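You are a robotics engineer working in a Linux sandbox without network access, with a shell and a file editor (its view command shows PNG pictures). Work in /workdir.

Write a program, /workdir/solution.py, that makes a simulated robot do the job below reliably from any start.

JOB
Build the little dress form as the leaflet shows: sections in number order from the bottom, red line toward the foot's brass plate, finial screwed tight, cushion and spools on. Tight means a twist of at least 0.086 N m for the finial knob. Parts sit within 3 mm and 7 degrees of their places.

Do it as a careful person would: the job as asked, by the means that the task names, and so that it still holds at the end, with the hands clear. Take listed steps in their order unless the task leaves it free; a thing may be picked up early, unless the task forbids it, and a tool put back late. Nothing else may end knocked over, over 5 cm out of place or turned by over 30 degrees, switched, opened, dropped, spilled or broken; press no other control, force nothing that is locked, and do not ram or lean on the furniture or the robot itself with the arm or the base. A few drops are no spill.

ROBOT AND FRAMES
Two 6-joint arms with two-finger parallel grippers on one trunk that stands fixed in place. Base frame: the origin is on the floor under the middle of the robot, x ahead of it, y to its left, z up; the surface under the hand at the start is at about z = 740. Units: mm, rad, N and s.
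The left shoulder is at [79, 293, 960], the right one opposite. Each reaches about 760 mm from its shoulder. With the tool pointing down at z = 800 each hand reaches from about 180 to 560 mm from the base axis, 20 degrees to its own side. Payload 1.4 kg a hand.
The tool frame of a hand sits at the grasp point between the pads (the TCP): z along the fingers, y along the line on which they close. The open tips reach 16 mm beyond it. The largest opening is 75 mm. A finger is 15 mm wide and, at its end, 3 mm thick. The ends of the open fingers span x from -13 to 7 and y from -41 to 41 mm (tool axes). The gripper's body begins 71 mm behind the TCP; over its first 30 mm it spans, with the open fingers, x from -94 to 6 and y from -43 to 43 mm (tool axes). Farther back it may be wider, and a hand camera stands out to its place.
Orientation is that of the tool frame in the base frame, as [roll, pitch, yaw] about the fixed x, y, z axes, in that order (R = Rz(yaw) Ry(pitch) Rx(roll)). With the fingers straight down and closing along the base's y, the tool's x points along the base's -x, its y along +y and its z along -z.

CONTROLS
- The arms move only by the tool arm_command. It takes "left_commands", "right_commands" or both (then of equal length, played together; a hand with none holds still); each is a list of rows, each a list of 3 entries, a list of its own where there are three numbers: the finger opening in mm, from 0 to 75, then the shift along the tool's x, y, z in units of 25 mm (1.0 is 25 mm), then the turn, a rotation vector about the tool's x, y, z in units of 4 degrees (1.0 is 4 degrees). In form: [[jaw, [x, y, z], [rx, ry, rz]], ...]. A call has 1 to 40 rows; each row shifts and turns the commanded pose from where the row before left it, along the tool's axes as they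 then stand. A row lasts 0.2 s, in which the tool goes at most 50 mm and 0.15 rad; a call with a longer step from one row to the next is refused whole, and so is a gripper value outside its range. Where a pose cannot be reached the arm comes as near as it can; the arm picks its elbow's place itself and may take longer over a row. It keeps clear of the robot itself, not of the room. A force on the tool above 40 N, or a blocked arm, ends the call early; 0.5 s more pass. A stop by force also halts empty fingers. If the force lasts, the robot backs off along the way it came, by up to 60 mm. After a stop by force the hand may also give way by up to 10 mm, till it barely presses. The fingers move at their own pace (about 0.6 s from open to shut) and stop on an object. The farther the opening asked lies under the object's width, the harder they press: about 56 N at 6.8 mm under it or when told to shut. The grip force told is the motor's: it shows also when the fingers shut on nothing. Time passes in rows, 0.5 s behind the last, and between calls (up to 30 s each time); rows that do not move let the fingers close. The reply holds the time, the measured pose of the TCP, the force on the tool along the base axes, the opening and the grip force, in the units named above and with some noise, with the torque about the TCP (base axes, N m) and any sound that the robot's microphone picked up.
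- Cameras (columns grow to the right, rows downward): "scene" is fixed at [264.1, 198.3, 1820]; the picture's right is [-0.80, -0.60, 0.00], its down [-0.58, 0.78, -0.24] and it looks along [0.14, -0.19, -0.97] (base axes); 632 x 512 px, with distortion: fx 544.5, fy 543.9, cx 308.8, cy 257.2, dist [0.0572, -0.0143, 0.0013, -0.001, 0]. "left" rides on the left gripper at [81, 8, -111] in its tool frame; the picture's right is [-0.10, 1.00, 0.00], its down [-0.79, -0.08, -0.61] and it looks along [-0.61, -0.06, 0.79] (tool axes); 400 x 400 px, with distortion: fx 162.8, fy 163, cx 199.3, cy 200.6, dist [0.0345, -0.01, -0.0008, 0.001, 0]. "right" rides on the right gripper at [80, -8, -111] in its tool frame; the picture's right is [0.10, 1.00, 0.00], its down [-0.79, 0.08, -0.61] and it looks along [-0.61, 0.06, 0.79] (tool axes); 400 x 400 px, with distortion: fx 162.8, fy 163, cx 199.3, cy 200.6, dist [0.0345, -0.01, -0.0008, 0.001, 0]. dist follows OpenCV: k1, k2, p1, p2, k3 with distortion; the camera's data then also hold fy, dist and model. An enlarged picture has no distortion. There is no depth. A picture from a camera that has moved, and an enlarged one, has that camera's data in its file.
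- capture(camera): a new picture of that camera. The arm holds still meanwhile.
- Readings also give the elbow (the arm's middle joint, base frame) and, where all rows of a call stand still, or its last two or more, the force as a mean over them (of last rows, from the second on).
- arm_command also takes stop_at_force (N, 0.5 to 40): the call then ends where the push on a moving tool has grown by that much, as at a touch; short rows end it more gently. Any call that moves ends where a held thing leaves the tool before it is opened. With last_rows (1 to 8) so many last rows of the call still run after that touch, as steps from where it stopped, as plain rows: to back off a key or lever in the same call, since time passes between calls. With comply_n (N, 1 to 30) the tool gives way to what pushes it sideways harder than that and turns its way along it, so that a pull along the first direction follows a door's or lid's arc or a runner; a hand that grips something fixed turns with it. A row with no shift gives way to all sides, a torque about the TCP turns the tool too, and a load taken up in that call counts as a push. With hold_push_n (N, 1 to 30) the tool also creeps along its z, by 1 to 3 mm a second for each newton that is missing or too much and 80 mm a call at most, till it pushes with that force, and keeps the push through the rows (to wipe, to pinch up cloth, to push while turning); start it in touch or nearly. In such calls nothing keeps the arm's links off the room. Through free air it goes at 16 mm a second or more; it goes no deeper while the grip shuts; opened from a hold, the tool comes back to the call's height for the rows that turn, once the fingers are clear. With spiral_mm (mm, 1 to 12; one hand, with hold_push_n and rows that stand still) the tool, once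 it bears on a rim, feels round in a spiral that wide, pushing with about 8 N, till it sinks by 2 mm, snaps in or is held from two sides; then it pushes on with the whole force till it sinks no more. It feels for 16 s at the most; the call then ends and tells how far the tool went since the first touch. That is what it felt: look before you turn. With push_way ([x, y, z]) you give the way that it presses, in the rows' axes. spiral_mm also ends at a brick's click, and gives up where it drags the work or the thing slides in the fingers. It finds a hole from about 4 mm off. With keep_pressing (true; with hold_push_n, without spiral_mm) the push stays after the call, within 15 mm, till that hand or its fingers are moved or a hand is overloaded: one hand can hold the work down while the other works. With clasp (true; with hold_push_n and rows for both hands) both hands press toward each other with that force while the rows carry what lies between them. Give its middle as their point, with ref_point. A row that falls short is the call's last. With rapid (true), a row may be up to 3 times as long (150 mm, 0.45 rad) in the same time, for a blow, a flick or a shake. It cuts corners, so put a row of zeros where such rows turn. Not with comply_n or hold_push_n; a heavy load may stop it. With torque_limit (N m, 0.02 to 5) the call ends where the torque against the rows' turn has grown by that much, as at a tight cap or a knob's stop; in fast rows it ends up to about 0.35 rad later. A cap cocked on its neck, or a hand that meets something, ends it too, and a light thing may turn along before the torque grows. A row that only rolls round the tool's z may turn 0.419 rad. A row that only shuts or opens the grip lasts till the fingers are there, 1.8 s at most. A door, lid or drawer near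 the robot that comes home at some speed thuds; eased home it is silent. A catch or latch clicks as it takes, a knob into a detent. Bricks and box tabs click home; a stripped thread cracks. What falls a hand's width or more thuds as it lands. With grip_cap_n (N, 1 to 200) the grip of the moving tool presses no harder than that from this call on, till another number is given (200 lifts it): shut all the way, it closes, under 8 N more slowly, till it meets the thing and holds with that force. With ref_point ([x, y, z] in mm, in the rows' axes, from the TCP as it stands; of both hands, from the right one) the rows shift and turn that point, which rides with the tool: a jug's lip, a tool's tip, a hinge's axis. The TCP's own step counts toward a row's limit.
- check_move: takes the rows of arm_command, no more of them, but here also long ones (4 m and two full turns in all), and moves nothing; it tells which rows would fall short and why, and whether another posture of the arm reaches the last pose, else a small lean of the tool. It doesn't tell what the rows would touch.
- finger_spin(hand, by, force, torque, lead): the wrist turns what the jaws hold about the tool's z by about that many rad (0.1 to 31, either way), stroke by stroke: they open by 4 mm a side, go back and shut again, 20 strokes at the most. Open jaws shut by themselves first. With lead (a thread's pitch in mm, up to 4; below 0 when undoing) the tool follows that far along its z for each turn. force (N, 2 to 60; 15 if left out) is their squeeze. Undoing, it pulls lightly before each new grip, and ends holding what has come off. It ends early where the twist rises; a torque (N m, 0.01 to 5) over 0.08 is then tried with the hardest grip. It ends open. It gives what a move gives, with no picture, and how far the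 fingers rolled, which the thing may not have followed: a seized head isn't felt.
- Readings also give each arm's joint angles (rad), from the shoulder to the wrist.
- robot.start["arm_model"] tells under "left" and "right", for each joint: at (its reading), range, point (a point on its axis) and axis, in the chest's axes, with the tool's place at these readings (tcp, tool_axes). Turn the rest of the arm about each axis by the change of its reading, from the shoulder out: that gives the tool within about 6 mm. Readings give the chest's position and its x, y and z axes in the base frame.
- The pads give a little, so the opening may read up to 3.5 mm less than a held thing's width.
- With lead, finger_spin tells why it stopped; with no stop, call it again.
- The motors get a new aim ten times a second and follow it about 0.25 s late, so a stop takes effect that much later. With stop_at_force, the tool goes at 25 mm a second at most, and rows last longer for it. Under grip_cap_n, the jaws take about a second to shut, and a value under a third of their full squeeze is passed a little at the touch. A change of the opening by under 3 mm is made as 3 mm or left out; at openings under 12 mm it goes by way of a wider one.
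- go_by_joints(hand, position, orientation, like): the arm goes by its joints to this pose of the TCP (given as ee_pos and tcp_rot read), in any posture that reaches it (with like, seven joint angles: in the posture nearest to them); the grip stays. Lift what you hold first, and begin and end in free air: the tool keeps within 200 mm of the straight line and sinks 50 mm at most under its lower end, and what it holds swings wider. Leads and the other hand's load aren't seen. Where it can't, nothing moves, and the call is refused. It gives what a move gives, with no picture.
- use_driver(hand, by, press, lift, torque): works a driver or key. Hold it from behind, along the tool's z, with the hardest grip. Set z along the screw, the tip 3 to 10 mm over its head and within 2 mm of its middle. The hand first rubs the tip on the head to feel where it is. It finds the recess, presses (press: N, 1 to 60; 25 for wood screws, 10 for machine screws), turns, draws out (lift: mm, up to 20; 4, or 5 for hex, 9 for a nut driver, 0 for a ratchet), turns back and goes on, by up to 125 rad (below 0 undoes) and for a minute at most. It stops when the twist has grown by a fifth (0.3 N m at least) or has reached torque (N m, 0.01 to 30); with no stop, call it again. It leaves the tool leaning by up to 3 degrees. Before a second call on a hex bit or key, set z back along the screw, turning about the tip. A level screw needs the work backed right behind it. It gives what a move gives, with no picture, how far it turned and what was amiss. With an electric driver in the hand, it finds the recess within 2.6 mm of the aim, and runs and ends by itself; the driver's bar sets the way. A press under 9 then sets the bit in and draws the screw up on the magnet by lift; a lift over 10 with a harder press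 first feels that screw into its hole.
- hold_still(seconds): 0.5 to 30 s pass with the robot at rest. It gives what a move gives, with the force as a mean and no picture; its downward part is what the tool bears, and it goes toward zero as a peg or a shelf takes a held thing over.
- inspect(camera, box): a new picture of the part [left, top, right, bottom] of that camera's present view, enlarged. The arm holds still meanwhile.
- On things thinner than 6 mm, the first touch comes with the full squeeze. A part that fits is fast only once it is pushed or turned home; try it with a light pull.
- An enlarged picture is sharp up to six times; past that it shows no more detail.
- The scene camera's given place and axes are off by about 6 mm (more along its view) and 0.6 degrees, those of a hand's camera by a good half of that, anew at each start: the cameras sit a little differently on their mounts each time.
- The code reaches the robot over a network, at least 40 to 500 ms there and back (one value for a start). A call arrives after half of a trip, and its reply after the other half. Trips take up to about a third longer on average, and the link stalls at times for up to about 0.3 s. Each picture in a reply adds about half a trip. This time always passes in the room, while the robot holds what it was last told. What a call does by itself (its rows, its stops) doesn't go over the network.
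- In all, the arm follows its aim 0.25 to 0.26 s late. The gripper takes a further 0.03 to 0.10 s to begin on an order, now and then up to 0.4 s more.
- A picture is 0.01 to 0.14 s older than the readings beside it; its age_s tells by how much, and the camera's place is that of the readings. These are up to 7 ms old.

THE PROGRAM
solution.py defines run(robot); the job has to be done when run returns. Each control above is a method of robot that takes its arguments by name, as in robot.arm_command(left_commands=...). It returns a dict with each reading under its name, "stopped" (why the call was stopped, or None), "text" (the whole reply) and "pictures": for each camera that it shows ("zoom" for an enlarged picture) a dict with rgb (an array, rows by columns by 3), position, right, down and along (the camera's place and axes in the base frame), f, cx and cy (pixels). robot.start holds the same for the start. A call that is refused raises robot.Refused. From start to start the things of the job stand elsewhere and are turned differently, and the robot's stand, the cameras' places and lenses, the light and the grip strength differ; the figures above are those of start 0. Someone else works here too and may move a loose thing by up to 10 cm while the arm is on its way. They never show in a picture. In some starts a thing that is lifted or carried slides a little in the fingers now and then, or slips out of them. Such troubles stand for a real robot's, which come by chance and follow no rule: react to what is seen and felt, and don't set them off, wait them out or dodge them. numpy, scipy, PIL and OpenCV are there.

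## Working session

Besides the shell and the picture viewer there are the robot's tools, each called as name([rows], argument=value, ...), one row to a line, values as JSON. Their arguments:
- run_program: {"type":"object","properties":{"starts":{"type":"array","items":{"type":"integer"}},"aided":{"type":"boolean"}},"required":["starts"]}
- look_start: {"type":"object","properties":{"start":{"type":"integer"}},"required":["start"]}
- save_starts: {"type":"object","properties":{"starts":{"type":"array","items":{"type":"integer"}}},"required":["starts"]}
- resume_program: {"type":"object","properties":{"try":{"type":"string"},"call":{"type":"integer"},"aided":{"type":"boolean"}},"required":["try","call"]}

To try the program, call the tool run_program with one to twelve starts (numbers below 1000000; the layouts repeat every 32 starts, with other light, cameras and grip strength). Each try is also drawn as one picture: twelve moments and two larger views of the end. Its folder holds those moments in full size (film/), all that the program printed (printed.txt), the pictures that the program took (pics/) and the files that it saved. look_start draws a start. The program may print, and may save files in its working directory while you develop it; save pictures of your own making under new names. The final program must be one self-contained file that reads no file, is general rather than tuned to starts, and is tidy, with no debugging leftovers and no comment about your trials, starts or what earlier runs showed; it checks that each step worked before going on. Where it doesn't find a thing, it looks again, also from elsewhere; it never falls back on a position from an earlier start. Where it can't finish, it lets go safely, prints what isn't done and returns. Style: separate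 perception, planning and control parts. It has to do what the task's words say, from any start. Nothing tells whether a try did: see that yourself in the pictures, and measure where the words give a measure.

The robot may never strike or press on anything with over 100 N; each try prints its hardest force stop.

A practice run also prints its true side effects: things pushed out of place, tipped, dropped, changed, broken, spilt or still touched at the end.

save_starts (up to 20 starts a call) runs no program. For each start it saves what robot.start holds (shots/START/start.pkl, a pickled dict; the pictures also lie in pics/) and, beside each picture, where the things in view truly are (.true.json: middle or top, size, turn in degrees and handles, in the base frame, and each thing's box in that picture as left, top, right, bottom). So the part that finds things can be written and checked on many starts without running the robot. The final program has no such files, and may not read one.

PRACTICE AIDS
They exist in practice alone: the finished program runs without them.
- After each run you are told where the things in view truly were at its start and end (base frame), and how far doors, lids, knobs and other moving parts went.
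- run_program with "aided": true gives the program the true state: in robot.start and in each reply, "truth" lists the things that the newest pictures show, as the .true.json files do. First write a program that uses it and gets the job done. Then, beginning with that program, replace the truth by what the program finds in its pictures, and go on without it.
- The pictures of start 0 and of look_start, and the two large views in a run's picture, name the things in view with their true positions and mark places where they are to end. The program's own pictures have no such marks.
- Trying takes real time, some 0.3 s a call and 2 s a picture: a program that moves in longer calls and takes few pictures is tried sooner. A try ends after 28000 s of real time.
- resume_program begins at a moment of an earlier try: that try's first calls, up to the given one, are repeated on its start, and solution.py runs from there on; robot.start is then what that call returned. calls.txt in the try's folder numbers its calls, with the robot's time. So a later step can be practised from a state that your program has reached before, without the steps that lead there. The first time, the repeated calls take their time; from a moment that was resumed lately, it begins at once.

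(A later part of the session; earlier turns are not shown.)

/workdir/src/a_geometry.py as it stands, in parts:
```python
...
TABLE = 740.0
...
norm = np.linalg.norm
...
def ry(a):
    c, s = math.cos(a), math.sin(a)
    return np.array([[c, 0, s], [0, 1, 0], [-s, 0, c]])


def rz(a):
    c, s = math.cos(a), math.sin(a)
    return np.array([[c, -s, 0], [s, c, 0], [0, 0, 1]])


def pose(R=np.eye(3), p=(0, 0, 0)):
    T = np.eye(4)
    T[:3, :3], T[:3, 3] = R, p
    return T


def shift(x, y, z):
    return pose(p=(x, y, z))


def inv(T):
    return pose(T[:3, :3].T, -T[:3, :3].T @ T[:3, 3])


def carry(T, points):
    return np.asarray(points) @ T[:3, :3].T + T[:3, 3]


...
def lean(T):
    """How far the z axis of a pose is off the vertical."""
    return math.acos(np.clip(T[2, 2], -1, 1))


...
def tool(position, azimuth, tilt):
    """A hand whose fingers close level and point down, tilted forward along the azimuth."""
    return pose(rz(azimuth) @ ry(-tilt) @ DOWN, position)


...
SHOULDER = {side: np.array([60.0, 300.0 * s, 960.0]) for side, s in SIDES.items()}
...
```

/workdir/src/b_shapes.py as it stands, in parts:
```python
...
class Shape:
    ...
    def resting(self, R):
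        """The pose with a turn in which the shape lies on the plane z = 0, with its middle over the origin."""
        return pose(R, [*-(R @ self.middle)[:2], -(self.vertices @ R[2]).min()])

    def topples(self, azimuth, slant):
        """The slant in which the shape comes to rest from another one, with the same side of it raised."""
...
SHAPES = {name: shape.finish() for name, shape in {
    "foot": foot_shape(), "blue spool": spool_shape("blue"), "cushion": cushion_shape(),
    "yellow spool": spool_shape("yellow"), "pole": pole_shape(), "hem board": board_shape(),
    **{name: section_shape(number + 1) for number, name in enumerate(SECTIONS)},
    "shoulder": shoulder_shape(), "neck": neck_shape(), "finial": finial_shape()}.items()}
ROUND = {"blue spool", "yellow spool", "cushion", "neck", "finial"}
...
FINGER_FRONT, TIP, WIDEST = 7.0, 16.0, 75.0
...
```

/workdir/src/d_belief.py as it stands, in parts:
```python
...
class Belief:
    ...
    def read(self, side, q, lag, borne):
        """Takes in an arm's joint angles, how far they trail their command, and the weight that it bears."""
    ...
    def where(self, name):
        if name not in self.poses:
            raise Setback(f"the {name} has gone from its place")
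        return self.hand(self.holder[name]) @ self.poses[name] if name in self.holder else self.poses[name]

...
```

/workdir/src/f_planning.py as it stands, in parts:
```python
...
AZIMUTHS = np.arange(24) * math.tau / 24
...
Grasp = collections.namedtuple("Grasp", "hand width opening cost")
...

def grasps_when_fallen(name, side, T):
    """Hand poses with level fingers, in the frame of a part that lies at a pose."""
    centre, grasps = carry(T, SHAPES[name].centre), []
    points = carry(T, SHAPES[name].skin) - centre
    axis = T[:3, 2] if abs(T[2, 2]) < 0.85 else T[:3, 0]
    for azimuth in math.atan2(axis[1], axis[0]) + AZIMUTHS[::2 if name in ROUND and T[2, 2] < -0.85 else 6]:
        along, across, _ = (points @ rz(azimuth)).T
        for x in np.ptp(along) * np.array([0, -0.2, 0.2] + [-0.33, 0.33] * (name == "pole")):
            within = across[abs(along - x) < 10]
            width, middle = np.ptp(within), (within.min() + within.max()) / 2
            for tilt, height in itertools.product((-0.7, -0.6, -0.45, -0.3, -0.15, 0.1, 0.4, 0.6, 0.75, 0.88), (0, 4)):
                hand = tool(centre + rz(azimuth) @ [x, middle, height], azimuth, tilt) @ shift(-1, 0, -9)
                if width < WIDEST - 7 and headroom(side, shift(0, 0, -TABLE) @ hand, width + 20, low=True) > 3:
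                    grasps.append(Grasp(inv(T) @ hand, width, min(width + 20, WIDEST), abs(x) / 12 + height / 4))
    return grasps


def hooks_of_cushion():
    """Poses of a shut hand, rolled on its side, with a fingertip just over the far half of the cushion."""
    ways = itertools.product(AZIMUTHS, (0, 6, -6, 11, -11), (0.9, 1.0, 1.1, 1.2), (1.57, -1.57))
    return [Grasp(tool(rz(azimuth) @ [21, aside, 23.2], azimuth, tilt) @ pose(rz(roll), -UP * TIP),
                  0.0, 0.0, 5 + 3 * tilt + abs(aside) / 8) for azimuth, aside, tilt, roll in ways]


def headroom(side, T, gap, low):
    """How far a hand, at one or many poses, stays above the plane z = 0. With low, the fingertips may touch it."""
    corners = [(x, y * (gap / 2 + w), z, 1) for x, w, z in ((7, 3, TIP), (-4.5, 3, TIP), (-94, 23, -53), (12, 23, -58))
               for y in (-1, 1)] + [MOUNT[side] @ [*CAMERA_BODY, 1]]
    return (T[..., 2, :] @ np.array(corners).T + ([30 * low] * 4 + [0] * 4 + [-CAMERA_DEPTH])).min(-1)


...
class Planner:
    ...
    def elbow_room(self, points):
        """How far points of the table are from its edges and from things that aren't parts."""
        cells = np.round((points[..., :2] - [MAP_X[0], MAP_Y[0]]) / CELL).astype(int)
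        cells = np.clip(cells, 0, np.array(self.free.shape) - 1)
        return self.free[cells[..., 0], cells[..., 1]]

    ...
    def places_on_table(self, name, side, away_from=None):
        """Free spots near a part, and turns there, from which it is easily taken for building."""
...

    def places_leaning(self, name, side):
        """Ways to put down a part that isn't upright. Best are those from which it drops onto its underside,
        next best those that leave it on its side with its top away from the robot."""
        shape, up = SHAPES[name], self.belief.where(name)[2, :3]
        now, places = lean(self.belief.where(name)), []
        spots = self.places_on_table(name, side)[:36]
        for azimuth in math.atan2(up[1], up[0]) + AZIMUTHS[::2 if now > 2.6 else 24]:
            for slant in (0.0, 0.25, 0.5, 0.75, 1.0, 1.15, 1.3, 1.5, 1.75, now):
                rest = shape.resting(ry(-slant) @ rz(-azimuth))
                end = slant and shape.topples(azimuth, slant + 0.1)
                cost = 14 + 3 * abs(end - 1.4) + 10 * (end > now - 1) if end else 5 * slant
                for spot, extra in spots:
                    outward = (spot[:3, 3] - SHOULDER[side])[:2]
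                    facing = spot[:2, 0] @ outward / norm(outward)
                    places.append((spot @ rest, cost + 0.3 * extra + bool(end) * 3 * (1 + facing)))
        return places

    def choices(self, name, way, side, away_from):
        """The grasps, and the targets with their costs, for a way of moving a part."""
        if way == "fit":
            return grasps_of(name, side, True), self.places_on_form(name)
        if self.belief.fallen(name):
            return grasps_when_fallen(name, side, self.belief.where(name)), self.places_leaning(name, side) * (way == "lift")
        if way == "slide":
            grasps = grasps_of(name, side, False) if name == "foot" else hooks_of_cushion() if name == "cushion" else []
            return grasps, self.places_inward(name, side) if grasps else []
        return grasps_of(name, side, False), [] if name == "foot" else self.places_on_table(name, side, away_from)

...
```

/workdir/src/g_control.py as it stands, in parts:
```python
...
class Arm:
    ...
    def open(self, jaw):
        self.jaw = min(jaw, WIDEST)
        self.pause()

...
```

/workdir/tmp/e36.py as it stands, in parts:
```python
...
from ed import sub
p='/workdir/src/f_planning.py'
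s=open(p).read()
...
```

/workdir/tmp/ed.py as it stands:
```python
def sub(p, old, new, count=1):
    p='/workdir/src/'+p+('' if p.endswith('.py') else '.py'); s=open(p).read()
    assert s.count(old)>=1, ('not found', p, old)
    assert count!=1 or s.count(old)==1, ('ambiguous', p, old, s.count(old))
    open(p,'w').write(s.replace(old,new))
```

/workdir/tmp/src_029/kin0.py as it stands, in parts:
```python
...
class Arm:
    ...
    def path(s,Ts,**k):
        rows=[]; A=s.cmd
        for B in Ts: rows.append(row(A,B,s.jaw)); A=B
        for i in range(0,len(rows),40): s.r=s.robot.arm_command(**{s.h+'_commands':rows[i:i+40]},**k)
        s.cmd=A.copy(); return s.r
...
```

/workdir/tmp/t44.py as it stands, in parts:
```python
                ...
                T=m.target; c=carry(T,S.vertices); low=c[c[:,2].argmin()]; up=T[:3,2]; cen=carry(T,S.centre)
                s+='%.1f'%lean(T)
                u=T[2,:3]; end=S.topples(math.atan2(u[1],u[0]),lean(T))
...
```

```bash
cd /workdir && cat > tmp/e37.py <<'E'
import sys; sys.path.insert(0,'/workdir/tmp')
from ed import sub
sub('f_planning','''        space = np.minimum(others.query(spots[:, :2], distance_upper_bound=200)[0], self.elbow_room(spots)) - shape.radius
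        costs = (norm(spots - now[:3, 3], axis=1) / 250 + 45 / np.clip(space, 1, 60) + abs(distance - 380) / 200
''','''        space = np.minimum(others.query(spots[:, :2], distance_upper_bound=200)[0], self.elbow_room(spots))
        space -= shape.size / 2 if lean(now) > 0.5 else shape.radius
        unhandy = abs(distance - 270) / 50 if lean(now) > 0.5 else abs(distance - 380) / 200
        costs = (norm(spots - now[:3, 3], axis=1) / 250 + 45 / np.clip(space, 1, 60) + unhandy
''')
E
python3 tmp/e37.py; python3 tmp/t44.py 12 finial pole shoulder "section 3" neck "blue spool"; for n in 1 4; do grep -v 'measure .* True\|settle\|slide None' runs/028_start$n/log.txt | grep -A28 'DROP shoulder' | cut -c1-200; done
```

```text
finial lean 1.99 ok 10/12 2.0>2.0>2.0>2.0> 0.5! 0.8! 2.0>0.8! 0.5! 0.8! 2.0>0.8! 2.0>2.0>2.0>2.0> 0.5! 2.0>0.8! 0.5! 0.5! 23s
pole lean 1.57 ok 8/12 1.8>1.3>1.3>1.3> 0.0! 0.0! 0.0! 0.0! 1.8>1.5>1.5>1.5> 1.8>1.3>1.3>1.3> 0.0! 0.0! 0.0! 1.8>1.3>1.3>1.3> 0.0! 12s
shoulder lean 2.04 ok 12/12 1.0! 1.0! 1.0! 1.0! 1.0! 1.0! 1.0! 1.0! 1.0! 1.0! 1.0! 1.0! 9s
shoulder lean 2.09 ok 11/12 1.8>1.0! 1.0! 1.0! X 1.0! 1.8>1.0! 1.0! 1.0! 1.0! 1.0! 1.0! 1.0! 10s
section 3 lean 1.68 ok 12/12 0.8! 0.8! 0.8! 0.5! 0.5! 0.8! 0.5! 0.5! 0.5! 0.5! 0.5! 0.5! 10s
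section 3 lean 2.83 ok 12/12 1.8>0.8! 1.8>0.8! 1.8>0.8! 1.8>0.8! 1.8>0.8! 1.8>0.8! 1.8>0.8! 1.8>0.8! 1.8>0.8! 1.8>0.8! 1.8>0.8! 1.8>0.8! 13s
section 3 lean 2.78 ok 12/12 1.1! 1.1! 1.8>0.8! 1.8>0.8! 1.8>0.8! 1.8>0.8! 1.8>0.8! 1.8>0.8! 1.8>0.8! 1.8>0.8! 1.8>0.8! 1.8>0.8! 13s
section 3 lean 1.83 ok 12/12 0.8! 0.8! 0.8! 0.8! 0.8! 0.8! 0.8! 1.0! 0.8! 0.8! 0.8! 0.8! 8s
neck lean 1.73 ok 12/12 0.3! 0.3! 0.5! 0.8! 0.8! 0.5! 0.8! 0.8! 0.8! 0.5! 0.5! 0.3! 17s
neck lean 3.14 ok 12/12 1.8>0.8! 1.8>0.5! 1.8>0.8! 1.8>0.8! 1.8>0.8! 1.8>0.5! 1.8>0.5! 1.8>0.8! 1.8>0.8! 1.8>0.8! 3.1>1.8>0.8! 1.8>0.8! 57s
blue spool lean 1.57 ok 12/12 0.3! 0.3! 0.5! 0.5! 0.3! 0.3! 0.3! 0.3! 0.3! 0.5! 0.5! 0.5! 18s
[c232 p90 t367] DROP shoulder 0.83 [524.9 212.5 955.2] 
[c233 p90 t369] TEXT time: 369.1
left_ee_pos: [497.5, 195.4, 980.3]
left_tcp_rot: [2.456, 1.232, 2.679]
left_force: [1.7, -0.6, 0.2]
left_mean force: [1.59, -0.65, 0.04]
left_torque: [-0.02, 0.01, -0.04]
left_finger_gap: 74.6
left_grasp_force: 0.1
left_joint angles: [0.475, 0.105, 0.0, 2.264, -0.454, 2.267, 0.005]
left_elbow: [102.0, 278.0, 1223.1]
right_ee_pos: [248.3, -430.7, 1001.5]
right_tcp_rot: [-3.136, 0.211, 2.524]
right_force: [0.5, 0.7, 0.8]
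right_mean force: [0.73, -0.18, 0.34]
right_torque: [0.02, 0.03, -0.03]
right_finger_gap: 74.8
right_grasp_force: 0.1
right_joint angles: [-0.604, -0.187, 0.0, 1.894, 1.223, 1.58, 0.014]
right_elbow: [35.9, -283.0, 1218.9]
left joints allow a turn about the tool's z of: [2.094, -2.094]
chest position: [-0.1, -0.0, 960.1]
chest axes: [[1.0, 0.0, 0.0], [0.0, 1.0, 0.0], [0.0, 0.0, 1.0]]
heard: thud 
[c236 p91 t372] STATE shoulder [([628.0, 168.0, 754.0], -175.0, 119)] False 
[c236 p91 t372] ===== find shoulder 
[c243 p94 t382] identify [777.5 -85.  750. ] 53.473267 foot 0.12 r1.00 | foot 0.10 r1.00 | shoulder 0.10 r0.62 | shoulder 0.05 r0.62 
[c247 p96 t388] identify [570. 315. 750.] 30.516712 section 5 0.15 r0.91 | section 3 0.15 r0.60 | section 5 0.14 r0.91 | section 6 0.12 r1.00 
[c248 p97 t388] identify [460. 560. 750.] 7.0806317 [] 
[c125 p60 t147] DROP shoulder 0.00 [499.7 338.9 934.3] 
[c126 p60 t148] TEXT time: 148.2
left_ee_pos: [496.3, 335.1, 979.3]
left_tcp_rot: [-3.129, 0.408, -2.901]
left_force: [1.0, -0.5, -0.8]
left_mean force: [0.81, -0.1, -0.39]
left_torque: [-0.03, -0.02, 0.04]
left_finger_gap: 75.0
left_grasp_force: 0.1
left_joint angles: [-0.075, 0.436, 0.0, 1.304, 0.998, 1.625, 0.152]
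left_elbow: [191.0, 309.9, 1198.9]
right_ee_pos: [248.5, -430.3, 1002.2]
right_tcp_rot: [-3.14, 0.211, 2.539]
right_force: [0.9, -0.1, -0.3]
right_mean force: [0.64, -0.18, 0.17]
right_torque: [0.0, -0.06, 0.02]
right_finger_gap: 75.0
right_grasp_force: 0.2
right_joint angles: [-0.602, -0.187, 0.0, 1.89, 1.227, 1.573, 0.0]
right_elbow: [35.9, -284.0, 1219.0]
left joints allow a turn about the tool's z of: [2.269, -1.92]
chest position: [0.0, 0.2, 960.0]
chest axes: [[1.0, 0.0, 0.0], [0.0, 1.0, 0.0], [0.0, 0.0, 1.0]]
heard: thud 
[c130 p62 t151] identify [497.5 337.5 750. ] 23.664343 shoulder 1.01 r1.00 | shoulder 0.45 r1.00 
[c130 p62 t151] RESULT shoulder [([501.0, 333.0, 763.0], -15.0, 0)] True 
[c130 p62 t151] plan neck lift right 4.23 0.68 0.00 
[c140 p65 t171] at [ 0.3  1.1 -1.3] 
[c141 p65 t174] gripped neck gap 28.10 width 29.17 force [-1.2  0.5  1. ] moved [-0.4  0.8 -0.8] 
```

```bash
cd /workdir && cat > tmp/e38.py <<'E'
import sys; sys.path.insert(0,'/workdir/tmp')
from ed import sub
f='f_planning'
sub(f,'''        unhandy = abs(distance - 270) / 50 if lean(now) > 0.5 else abs(distance - 380) / 200
''','''        unhandy = abs(distance - radius) / 50 if radius else abs(distance - 380) / 200
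''')
sub(f,'''away_from=None):
        """Free spots near a part, and turns there, from which it is easily taken for building."""''','''away_from=None, radius=None):
        """Free spots near a part or at a radius from the shoulder, and turns there, that suit building with it."""''')
sub(f,'''        spots = self.places_on_table(name, side)[:36]
''','''        spots = [spot for radius in (270, 440) for spot in self.places_on_table(name, side, radius=radius)[:36]]
''')
sub(f,'''                    facing = spot[:2, 0] @ outward / norm(outward)
                    places.append((spot @ rest, cost + 0.3 * extra + bool(end) * 3 * (1 + facing)))
''','''                    awkward = 3 * spot[:2, 0] @ outward / norm(outward) + norm(outward) / 80
                    places.append((spot @ rest, cost + 0.3 * extra + bool(end) * awkward))
''')
E
python3 tmp/e38.py; python3 tmp/t44.py 12 finial pole shoulder ; grep -v 'measure .* True\|settle\|slide None\|^left\|^right\|^chest\|identify' runs/028_start1/log.txt | grep -A40 'STATE shoulder' | sed -n '8,48p' | cut -c1-200
```

```text
finial lean 1.99 ok 12/12 2.0>0.8! 0.5! 0.8! 2.0>0.8! 0.5! 0.8! 2.0>0.8! 2.0>0.8! 0.5! 2.0>0.8! 0.5! 0.5! 22s
pole lean 1.57 ok 8/12 1.8>1.5>1.5>1.5> 0.0! 0.0! 0.0! 0.0! 1.8>1.3>1.3>1.3> 1.8>1.8>1.5>1.5> 0.0! 0.0! 0.0! 1.8>1.5>1.5>1.5> 0.0! 15s
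shoulder lean 2.04 ok 12/12 1.0! 1.0! 1.0! 1.0! 1.0! 1.0! 1.0! 1.0! 1.0! 1.0! 1.0! 1.0! 10s
shoulder lean 2.09 ok 11/12 2.1>1.0! 1.0! 1.0! X 1.0! 2.1>1.0! 1.0! 1.0! 1.0! 1.0! 1.0! 1.0! 11s
[c275 p109 t425] again glide [ 0.1  0.9 -0.3] 
[c276 p109 t430] gripped shoulder gap 24.00 width 54.57 force [ 2.  -0.3  0.8] moved [-3.6 -2.5 -3.3] 
[c276 p109 t430] SETBACK the fingers didn't close on the shoulder 
[c280 p110 t435] measure shoulder q=0.09 n=8 px=0.92 False 1.30  chi=14
[c280 p110 t435] STATE shoulder [([621.0, 164.0, 754.0], -177.0, 119)] (array([628.3, 175.2, 751.6]), 119.51492322430185) 
[c280 p110 t435] ===== stage shoulder 
[c280 p110 t435] plan shoulder lift left 13.28 0.40 1.00 
[c284 p111 t442] measure shoulder q=0.37 n=101 px=0.28 False 3.30  chi=3
[c284 p111 t442] measure shoulder q=0.51 n=140 px=0.28 False 8.76  chi=3
[c284 p111 t442] measure shoulder q=0.47 n=133 px=0.28 False 20.14  chi=3
[c284 p111 t442] SETBACK the shoulder isn't where it was 
[c289 p113 t447] STATE shoulder [([621.0, 164.0, 754.0], -177.0, 119)] (array([622.6, 170.9, 751. ]), 118.19525021751966) 
[c289 p113 t447] ===== stage shoulder 
[c289 p113 t447] plan shoulder lift left 12.76 0.40 1.00 
[c299 p116 t466] at [-0.5 -0.2  0.5] 
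[c300 p116 t472] gripped shoulder gap 20.60 width 54.77 force [ 5.6 -1.5  2.1] moved [-3.1 -2.5  1.8] 
[c300 p116 t472] SETBACK the fingers didn't close on the shoulder 
[c305 p117 t478] measure shoulder q=0.02 n=2 px=1.01 False 1.23  chi=12
[c306 p118 t478] measure shoulder q=0.76 n=213 px=0.30 False 5.04  chi=42
[c306 p118 t478] STATE shoulder [([615.0, 150.0, 754.0], -174.0, 119)] (array([617.2, 156.6, 750.8]), 118.30970018032511) 
[c306 p118 t478] ===== stage shoulder 
[c306 p118 t478] plan shoulder lift left 15.44 0.88 1.15 
[c313 p121 t492] measure shoulder q=0.46 n=106 px=0.22 False 1.71  chi=1
[c313 p121 t492] measure shoulder q=0.46 n=108 px=0.22 False 3.89  chi=1
[c313 p121 t492] measure shoulder q=0.48 n=112 px=0.22 False 8.73  chi=1
[c313 p121 t492] SETBACK the shoulder isn't between the fingers 
[c316 p122 t495] STATE shoulder [([615.0, 150.0, 754.0], -174.0, 119)] (array([618.3, 157.1, 751.4]), 118.68459659472009) 
[c316 p122 t495] ===== stage shoulder 
[c316 p122 t495] plan shoulder lift left 15.64 0.40 1.00 
[c326 p125 t516] at [-0.9  1.  -2.6] 
[c327 p125 t517] again glide [0.1 0.4 0.7] 
[c328 p125 t522] gripped shoulder gap 28.80 width 54.74 force [ 0.7 -0.3  4.8] moved [-0.6 -1.7 -5.7] 
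[c328 p125 t522] SETBACK the fingers didn't close on the shoulder 
[c333 p126 t528] measure shoulder q=0.18 n=14 px=1.02 False 1.21  chi=4
[c333 p126 t528] STATE shoulder [([621.0, 147.0, 754.0], -165.0, 119)] (array([617.9, 157.1, 751.5]), 118.81146503069678) 
[c333 p126 t528] ===== stage shoulder 
[c333 p126 t528] plan shoulder lift left 17.88 0.60 1.15 
[c336 p127 t534] measure shoulder q=0.37 n=94 px=0.32 False 3.23  chi=0
[c336 p127 t534] measure shoulder q=0.48 n=109 px=0.32 False 8.73  chi=0
[c342 p129 t547] measure shoulder q=0.46 n=120 px=0.26 False 1.96  chi=3
[c342 p129 t547] measure shoulder q=0.50 n=120 px=0.26 False 4.01  chi=3
```

```bash
cd /workdir && cat > tmp/e39.py <<'E'
import sys; sys.path.insert(0,'/workdir/tmp')
from ed import sub
p='/workdir/src/f_planning.py'
s=open(p).read()
a=s.index('def grasps_when_fallen('); b=s.index('def hooks_of_cushion(')
s=s[:a]+'''def grasps_when_fallen(name, side, T):
    """Hand poses with level fingers, in the frame of a part that lies at a pose. Narrow places are the best."""
    centre, grasps = carry(T, SHAPES[name].centre), []
    points = carry(T, SHAPES[name].skin) - centre
    axis = T[:3, 2] if abs(T[2, 2]) < 0.85 else T[:3, 0]
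    shares = (0, -0.2, 0.2) + {"pole": (-0.33, 0.33), "shoulder": (-0.42, 0.42)}.get(name, ())
    for azimuth in math.atan2(axis[1], axis[0]) + AZIMUTHS[::2 if name in ROUND and T[2, 2] < -0.85 else 6]:
        turned = points @ rz(azimuth)
        for x in np.ptp(turned[:, 0]) * np.array(shares):
            within = turned[abs(turned[:, 0] - x) < 8]
            width, (_, y, z) = np.ptp(within[:, 1]), (within.min(0) + within.max(0)) / 2
            for tilt, height in itertools.product((-0.7, -0.6, -0.45, -0.3, -0.15, 0.1, 0.4, 0.6, 0.75, 0.88), (0, 4)):
                hand = tool(centre + rz(azimuth) @ [x, y, z + height], azimuth, tilt) @ shift(-1, 0, -9)
                if width < WIDEST - 7 and headroom(side, shift(0, 0, -TABLE) @ hand, width + 20, low=True) > 3:
                    cost = abs(x) / 15 + height / 4 + width / 12
                    grasps.append(Grasp(inv(T) @ hand, width, min(width + 20, WIDEST), cost))
    return grasps


'''+s[b:]
open(p,'w').write(s)
E
python3 tmp/e39.py; sed -i "s/s+='%.1f'%lean(T)/s+='%.1f'%lean(T)+(('[w%.0f r%.0f f%.1f>r%.0f]'%(m.grasp.width,norm((b.where(name)[:3,3]-SHOULDER[m.side])[:2]),(lambda o:b.where(name)[:2,2]@o\/norm(o))((b.where(name)[:3,3]-SHOULDER[m.side])[:2]),norm((T[:3,3]-SHOULDER[m.side])[:2]))) if os.environ.get('V') else '')/" tmp/t44.py; V=1 python3 tmp/t44.py 7 pole shoulder
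```

```text
pole lean 1.57 ok 5/7 0.0[w22 r655 f-0.9>r462]! 0.0[w22 r460 f-1.0>r500]! 0.0[w22 r595 f-0.6>r462]! 0.0[w22 r501 f-0.9>r500]! 1.8[w22 r527 f0.9>r298]>1.5[w22 r298 f1.0>r298]>1.5[w22 r298 f1.0>r298]>1.5[w22 r298 f1.0>r298]> 1.8[w22 r495 f-0.3>r298]>1.5[w22 r298 f1.0>r298]>1.5[w22 r298 f1.0>r298]>1.5[w22 r298 f1.0>r298]> 0.0[w22 r669 f-0.9>r462]! 8s
shoulder lean 2.04 ok 7/7 0.5[w33 r526 f-0.9>r438]! 1.0[w37 r468 f0.6>r485]! 0.8[w33 r319 f0.9>r516]! 0.5[w33 r508 f-0.9>r498]! 0.8[w33 r384 f-0.2>r516]! 0.5[w33 r534 f-0.1>r429]! 1.0[w37 r559 f0.3>r431]! 13s
shoulder lean 2.09 ok 7/7 0.5[w33 r589 f-0.9>r498]! 1.0[w37 r471 f0.9>r490]! 0.5[w33 r645 f-0.6>r498]! 1.0[w37 r519 f0.1>r490]! 0.8[w33 r535 f-0.6>r497]! 0.8[w33 r616 f-0.8>r497]! 0.5[w33 r447 f-0.6>r441]! 10s
```

```bash
cd /workdir && cat > tmp/e40.py <<'E'
import sys; sys.path.insert(0,'/workdir/tmp')
from ed import sub
p='/workdir/src/f_planning.py'
s=open(p).read()
a=s.index('    def places_leaning('); b=s.index('    def choices(')
s=s[:a]+'''    def places_leaning(self, name, side):
        """Ways to put down a part that isn't upright. Best are those from which it drops onto its underside.

        Next best is to leave it on its side the other way round: near with its top outward, or far with it inward.
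        """
        shape, now, places = SHAPES[name], self.belief.where(name), []
        sense = 1 if now[:2, 2] @ (now[:3, 3] - SHOULDER[side])[:2] < 0 else -1
        spots = [(spot, cost, (spot[:3, 3] - SHOULDER[side])[:2])
                 for radius in (270, 440) for spot, cost in self.places_on_table(name, side, radius=radius)[:36]]
        for azimuth in math.atan2(now[2, 1], now[2, 0]) + AZIMUTHS[::2 if lean(now) > 2.6 else 24]:
            for slant in (0.0, 0.25, 0.5, 0.75, 1.0, 1.15, 1.3, 1.5, 1.75, lean(now)):
                rest = shape.resting(ry(-slant) @ rz(-azimuth))
                end = slant and shape.topples(azimuth, slant + 0.1)
                for spot, cost, outward in spots:
                    awkward = sense * (3 * spot[:2, 0] @ outward / norm(outward) + (norm(outward) - 355) / 50)
                    lying = 20 + 3 * abs(end - 1.4) + 10 * (end > lean(now) - 1) + awkward
                    places.append((spot @ rest, 0.3 * cost + (lying if end else 5 * slant)))
        return places

'''+s[b:]
open(p,'w').write(s)
sub('f_planning','"shoulder": (-0.42, 0.42)','"shoulder": (-0.5, 0.5)')
E
python3 tmp/e40.py;  V=1 python3 tmp/t44.py 5 shoulder; python3 tmp/t44.py 12 pole finial "section 2"
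```

```text
shoulder lean 2.04 ok 5/5 1.0[w37 r520 f0.4>r446]! 1.0[w37 r543 f0.8>r437]! 0.5[w6 r580 f-0.5>r441]! 0.5[w6 r477 f-0.8>r498]! 1.0[w37 r550 f0.8>r437]! 7s
shoulder lean 2.09 ok 5/5 1.0[w6 r476 f0.2>r422]! 1.0[w37 r553 f0.1>r431]! 0.8[w6 r264 f-0.1>r516]! 1.0[w37 r497 f-0.6>r431]! 0.5[w6 r360 f-0.9>r441]! 7s
pole lean 1.57 ok 12/12 0.0! 0.0! 0.0! 0.0! 1.8>0.0! 1.8>1.8>0.0! 0.0! 0.0! 1.8>0.0! 0.0! 0.0! 0.0! 13s
finial lean 1.99 ok 12/12 0.5! 2.0>0.8! 2.0>0.5! 0.5! 0.8! 0.8! 2.0>0.8! 2.0>0.8! 0.5! 0.5! 0.5! 2.0>0.8! 21s
section 2 lean 1.62 ok 12/12 0.5! 0.5! 0.5! 0.5! 0.5! 0.5! 0.8! 0.8! 0.5! 0.5! 0.5! 0.5! 10s
section 2 lean 2.88 ok 12/12 1.8>0.8! 1.8>0.8! 1.1! 1.8>0.8! 1.8>0.8! 1.8>0.8! 1.8>0.8! 1.5>0.8! 1.8>0.8! 1.8>0.8! 1.8>0.8! 1.1! 20s
section 2 lean 1.68 ok 12/12 0.5! 0.8! 0.8! 0.8! 0.8! 0.5! 0.8! 0.8! 0.8! 0.8! 0.8! 0.8! 8s
```

```bash
cd /workdir; wc -l src/*.py; ls tmp | head -100
```

```text
   166 src/a_geometry.py
   258 src/b_shapes.py
   246 src/c_vision.py
   167 src/d_belief.py
   269 src/e_eyes.py
   425 src/f_planning.py
   193 src/g_control.py
   255 src/h_handling.py
   248 src/i_building.py
   141 src/j_job.py
    71 src/kin0.py
    64 src/models0.py
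   112 src/vis0.py
   123 src/z_dev.py
  2738 total
a.png
armfit.py
armfit2.py
b.png
build.py
bundle.py
collect1.py
colstats.py
compl.py
cover.py
ctx.py
d1.py
digits.pkl
drift.py
e1.py
e2.py
e3.py
e30.py
e32.py
e32b.py
e33.py
e33b.py
e34.py
e35.py
e36.py
e37.py
e38.py
e39.py
e40.py
ed.py
f.png
f_before33.py
finger.npy
fingerfit.py
fingerfit2.py
h_job_old.py
init_views.py
lagplot.py
lagplot2.py
lags.pkl
lagstats.py
last.py
layouts.py
lint.py
m0.png
m1.png
m2.png
main_all.py
main_drop.py
main_exp.py
main_fin.py
main_fin2.py
main_ins.py
main_probe.py
main_roll.py
main_sl.py
main_steps.py
main_survey.py
main_swing.py
main_until.py
map.py
mkck.py
mont.py
o.png
o2.png
orbit.py
ov.py
params.json
params_a.json
plotf.py
rect.py
replay.py
replay_aims.py
resume.txt
resume_35.txt
resume_65.txt
sagfit.py
sh.py
showfit.py
showmap.py
showstr.py
src_014
src_021
src_024
src_025
src_027
src_029
stats.py
strokes.py
t1.py
t10.py
t2.py
t3.py
t4.py
t40.py
t41.py
t42.py
t43.py
t44.py
t5.py
```

```bash
cd /workdir; cat src/h_handling.py
```

```text
from g_control import *

# ======================================================================================================
# Skills: getting about, taking parts and putting them down
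# ======================================================================================================

# Lookouts of the left arm, mirrored for the right: bearing and distance from the shoulder, height, turn, tilt.
LOOKOUTS = [(0.0, 310, 1000, 0.0, 0.05), (0.35, 400, 980, -0.9, 0.25), (0.3, 260, 990, -1.5, 0.05),
            (0.75, 270, 990, -0.3, 0.0), (0.35, 470, 980, 0.3, 0.3), (0.0, 450, 1000, 0.0, 0.3),
            (-0.25, 470, 940, 1.1, 0.35), (-0.6, 480, 990, 0.45, 0.42), (-0.8, 340, 980, -0.6, 0.1),
            (-0.8, 400, 950, -0.75, 0.4)]
PARKED = (0.6, 230, 1000, 0.0, 0.2)
# How far a part may shift and turn in the fingers.
IN_HAND = np.array([1.2, 0.7, 1.2, 0.03, 0.04, 0.02])
# The same for a part on the form, between two looks.
ON_FORM = np.array([0.7, 0.7, 0.3, 0.006, 0.006, 0.01])
# Grips: one that leaves the cushion round, one that doesn't roll a part with slanting sides, and the hardest.
SOFT_SQUEEZE, SQUEEZE, FULL_GRIP = 6.0, 16.0, 200.0
FOOT_WEIGHT = 11.5


class Handling:
    """Works with one arm at a time, while the other is parked."""

    def __init__(self, robot):
        self.belief = Belief()
        self.arms = {side: Arm(robot, self.belief, side) for side in SIDES}
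        self.eyes = {side: Eye(robot, self.belief, arm) for side, arm in self.arms.items()}
        self.planner, self.busy, self.built = None, None, []

    def load(self, side):
        return next((name for name, holder in self.belief.holder.items() if holder == side), None)

    def bulk(self, side):
        """The opening of a hand, and its load with the pose in it."""
        arm, name = self.arms[side], self.load(side)
        return max(arm.gap, arm.jaw), name and (name, self.belief.poses[name])

    def clearance(self, side, q):
        return self.planner.room().clearance(side, q, *self.bulk(side))

    def route(self, side, q):
        return self.planner.room().route(side, self.arms[side].q, q, *self.bulk(side))

    def travel(self, side, q):
        """Takes an arm through the room to a posture, after parking the other."""
        if self.busy not in (None, side):
            self.park()
        self.busy, route = side, self.route(side, q)
        if route is None:
            raise Setback("there is no free way")
        self.arms[side].follow(route, 140 if self.load(side) else 200)

    def park(self):
        if self.busy:
            self.travel(self.busy, posture(self.busy, *PARKED))
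            self.busy = None

    def hover(self, side, T, *heights):
        """Travels to the first of some heights above a tool pose that is in reach."""
        for height in heights:
            q, margin = self.belief.readings_for(side, shift(0, 0, height) @ T)
            if margin > 0.03:
                return self.travel(side, q)
        raise Setback("a pose is out of reach")

    def rise(self, side, height):
        """Lifts a hand straight up as far as it reaches, or else up and back."""
        now = self.belief.hand(side)
        for way, share in itertools.product((UP, 0.6 * (UP - now[:3, 2])), (1, 0.7, 0.45)):
            T = shift(*way * share * height) @ now
            if self.belief.readings_for(side, T)[1] > 0.02:
                return self.arms[side].glide(T)

    def survey(self):
        """Goes round all lookouts, high above the table: finds the parts, charts the rest, calibrates the arms."""
        for side, arm in self.arms.items():
            arm.jump(posture(side, *PARKED))
        for side, arm in self.arms.items():
            for number, lookout in enumerate(LOOKOUTS):
                arm.follow([posture(side, *lookout)])
                if number < 2:
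                    self.eyes[side].check_fingers()
                self.eyes[side].sweep()
            arm.follow([posture(side, *PARKED)])
        self.planner = Planner(self.belief, *chart_table(self.eyes.values(), self.belief))

    def look_round(self, side, *fixed):
        """Checks the loose parts in sight. What was built goes along when the foot is moved."""
        self.eyes[side].sweep([*fixed, *self.built[1:]])
        for name in self.built[1:]:
            if "foot" not in self.belief.poses:
                self.belief.forget(name)
            elif name not in self.belief.poses:
                self.belief.put_on(name, "foot", self.belief.where("foot") @ PLACES[name][0], ON_FORM * 2)

    def search(self):
        """Goes round the lookouts till no part is missing."""
        for eye in self.eyes.values():
            eye.tried.clear()
        for side in sorted(SIDES, key=lambda side: side != self.busy):
            postures, self.arms[side].jaw = [posture(side, *lookout) for lookout in LOOKOUTS], WIDEST
            while postures:
                q = postures.pop(np.argmin([norm(q - self.arms[side].q) for q in postures]))
                if self.clearance(side, q) > 20 and self.route(side, q):
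                    self.travel(side, q)
                    self.look_round(side)
                    if len(self.belief.poses) == len(SHAPES):
                        return
        raise Setback("can't find: " + ", ".join(name for name in ORDER if name not in self.belief.poses))

    def approach(self, move):
        """Brings the open hand over a part and makes sure of it and of its neighbours."""
        name, side = move.name, move.side
        self.arms[side].jaw = move.grasp.opening
        self.hover(side, self.belief.where(name) @ move.grasp.hand, HOVER + 15, HOVER, 25)
        if not self.eyes[side].confirm(name, IN_HAND if self.belief.on_foot(name) else on_table(1.5, 0.04)):
            self.belief.forget(name)
            raise Setback(f"the {name} isn't where it was")
        self.look_round(side, name)

    def grip(self, move):
        """Brings the fingers round a part, by sight, and closes them."""
        name, side, grasp = move.name, move.side, move.grasp
        arm, eye, belief = self.arms[side], self.eyes[side], self.belief
        T = belief.where(name) @ grasp.hand
        if self.planner.room(name).reaches(side, T, grasp.opening, HOVER) < 1.5:
            raise Setback(f"there is no room to take the {name}")
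        arm.settle(shift(0, 0, 22) @ T, 2.0, 4.0, 2)
        arm.glide(T)
        if not eye.confirm(name, on_table(0.7, 0.015)):
            raise Setback(f"the {name} isn't between the fingers")
        T = belief.where(name) @ grasp.hand
        note("at", arm.miss(T))
        for correct in (arm.glide, arm.glide, arm.ease, arm.glide):
            if norm(arm.miss(T) / [2.5, 2.5, 1.6]) > 1:
                correct(T)
                note("again", correct.__name__, arm.miss(T))
        held = inv(T) @ shift(*arm.miss(T)) @ belief.where(name)
        held[1, 3] = inv(grasp.hand)[1, 3]
        arm.shut(SOFT_SQUEEZE if name == "cushion" else SQUEEZE if grasp.width > 24 else FULL_GRIP)
        note("gripped", name, "gap", arm.gap, "width", grasp.width, "force", arm.force, "moved", arm.miss(T))
        if not 0.85 * grasp.width - 2 < arm.gap < 1.05 * grasp.width + 2.5:
            raise Setback(f"the fingers didn't close on the {name}")
        belief.put(name, held, IN_HAND, side)

    def pick(self, move):
        name, side = move.name, move.side
        self.grip(move)
        if name == "foot":
            self.arms[side].hoist(shift(0, 0, 27) @ self.belief.hand(side), FOOT_WEIGHT)
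        else:
            self.rise(side, 22 + self.belief.on_foot(name) * PLACES[name][1])
        self.check_load(side)
        note("lifted", name, "gap", self.arms[side].gap, "force", self.arms[side].force, "moved", twist(move.grasp.hand @ self.belief.poses[name]) * [1, 1, 1, 57, 57, 57])

    def slide(self, move):
        """Draws a part that lies too far out over the felt: the foot half lifted, the cushion under a fingertip."""
        name, side, grasp = move.name, move.side, move.grasp
        arm, T = self.arms[side], self.belief.where(name) @ grasp.hand
        if grasp.width:
            self.grip(move)
        else:
            arm.settle(shift(0, 0, 14) @ T, 2.0, 3.0)
            arm.glide(T, 25)
            self.belief.put(name, inv(grasp.hand), IN_HAND, side)
        arm.weight = FOOT_WEIGHT / 2 if grasp.width else -2.5
        arm.glide(T, 25)
        arm.glide(move.target @ grasp.hand, 35)
        note("slid", arm.miss(move.target @ grasp.hand), arm.force)
        self.release(side)

    def check_load(self, side):
        name = self.load(side)
        if self.arms[side].gap < 1.5 or not self.eyes[side].confirm(name, IN_HAND):
            raise Setback(f"the {name} isn't in the hand as it should be")

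    def hand_for(self, name, target):
        """The tool pose that gives a held part a pose; a round part keeps its present turn."""
        if name in ROUND:
            target = target @ pose(rz(heading(inv(target) @ self.belief.where(name))))
        return target @ inv(self.belief.poses[name])

    def let_go(self, side):
        arm = self.arms[side]
        if arm.weight:
            arm.relax()
        if arm.gap > 1.5:
            arm.open(arm.gap + 14)

    def set_down(self, side, target):
        arm, belief, name = self.arms[side], self.belief, self.load(side)
        self.hover(side, target @ inv(belief.poses[name]), 25, 15)
        self.look_round(side)
        self.check_load(side)
        T = self.hand_for(name, target)
        if self.planner.room().reaches(side, T, arm.gap + 12, 15) < 1.5:
            raise Setback(f"there is no room to put the {name} down")
        arm.settle(shift(0, 0, 12) @ T, 4.0, 2.5, 3)
        for depth in (1.5, 3.5, 6.0):
            arm.glide(shift(0, 0, -depth) @ T, 30)
            if arm.miss(T)[2] > -1.0:
                break
        note("down", arm.miss(T), arm.force)
        self.release(side)

    def release(self, side):
        """Leaves a held part on the table, and sees how it has come to rest."""
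        belief, name = self.belief, self.load(side)
        now = belief.where(name)
        self.let_go(side)
        belief.put(name, standing(*now[:2, 3], heading(now)), on_table(1, 0.02))
        self.rise(side, HOVER)
        if lean(now) > 0.15 or not self.eyes[side].confirm(name, on_table(2, 0.04)):
            belief.forget(name)
            self.look_round(side)

    def lose(self, name):
        self.belief.forget(name)

    def recover(self):
        """After a setback: gets the working hand clear and empty, and looks afresh."""
        side = self.busy
        if side is None:
            return
        arm, name = self.arms[side], self.load(side)
        arm.pause()
        if name and arm.gap < 1.5:
            note("DROPPED", name)
            self.lose(name)
            name = None
        if name is None and arm.jaw == 0:
            self.let_go(side)
        if self.clearance(side, arm.q) < 40:
            self.rise(side, HOVER)
        self.look_round(side)
        if name is None:
            return
        self.eyes[side].confirm(name, IN_HAND * 2)
        target = self.planner.spot_for_load(name, side, arm.gap)
        if target is None:
            return self.unload(side)
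        self.set_down(side, target)

    def unload(self, side):
        """The last resort: lowers a load straight down till it all but touches something, and lets go."""
        now = self.belief.hand(side)
        poses = [shift(0, 0, -depth) @ now for depth in range(0, 400, 2)]
        free = list(itertools.takewhile(lambda T: self.belief.readings_for(side, T)[1] > 0.01
                                        and self.clearance(side, self.belief.readings_for(side, T)[0]) > 1, poses))
        if free:
            self.arms[side].glide(free[-1], 40)
        self.let_go(side)
        self.belief.forget(self.load(side))
        self.rise(side, HOVER)
```

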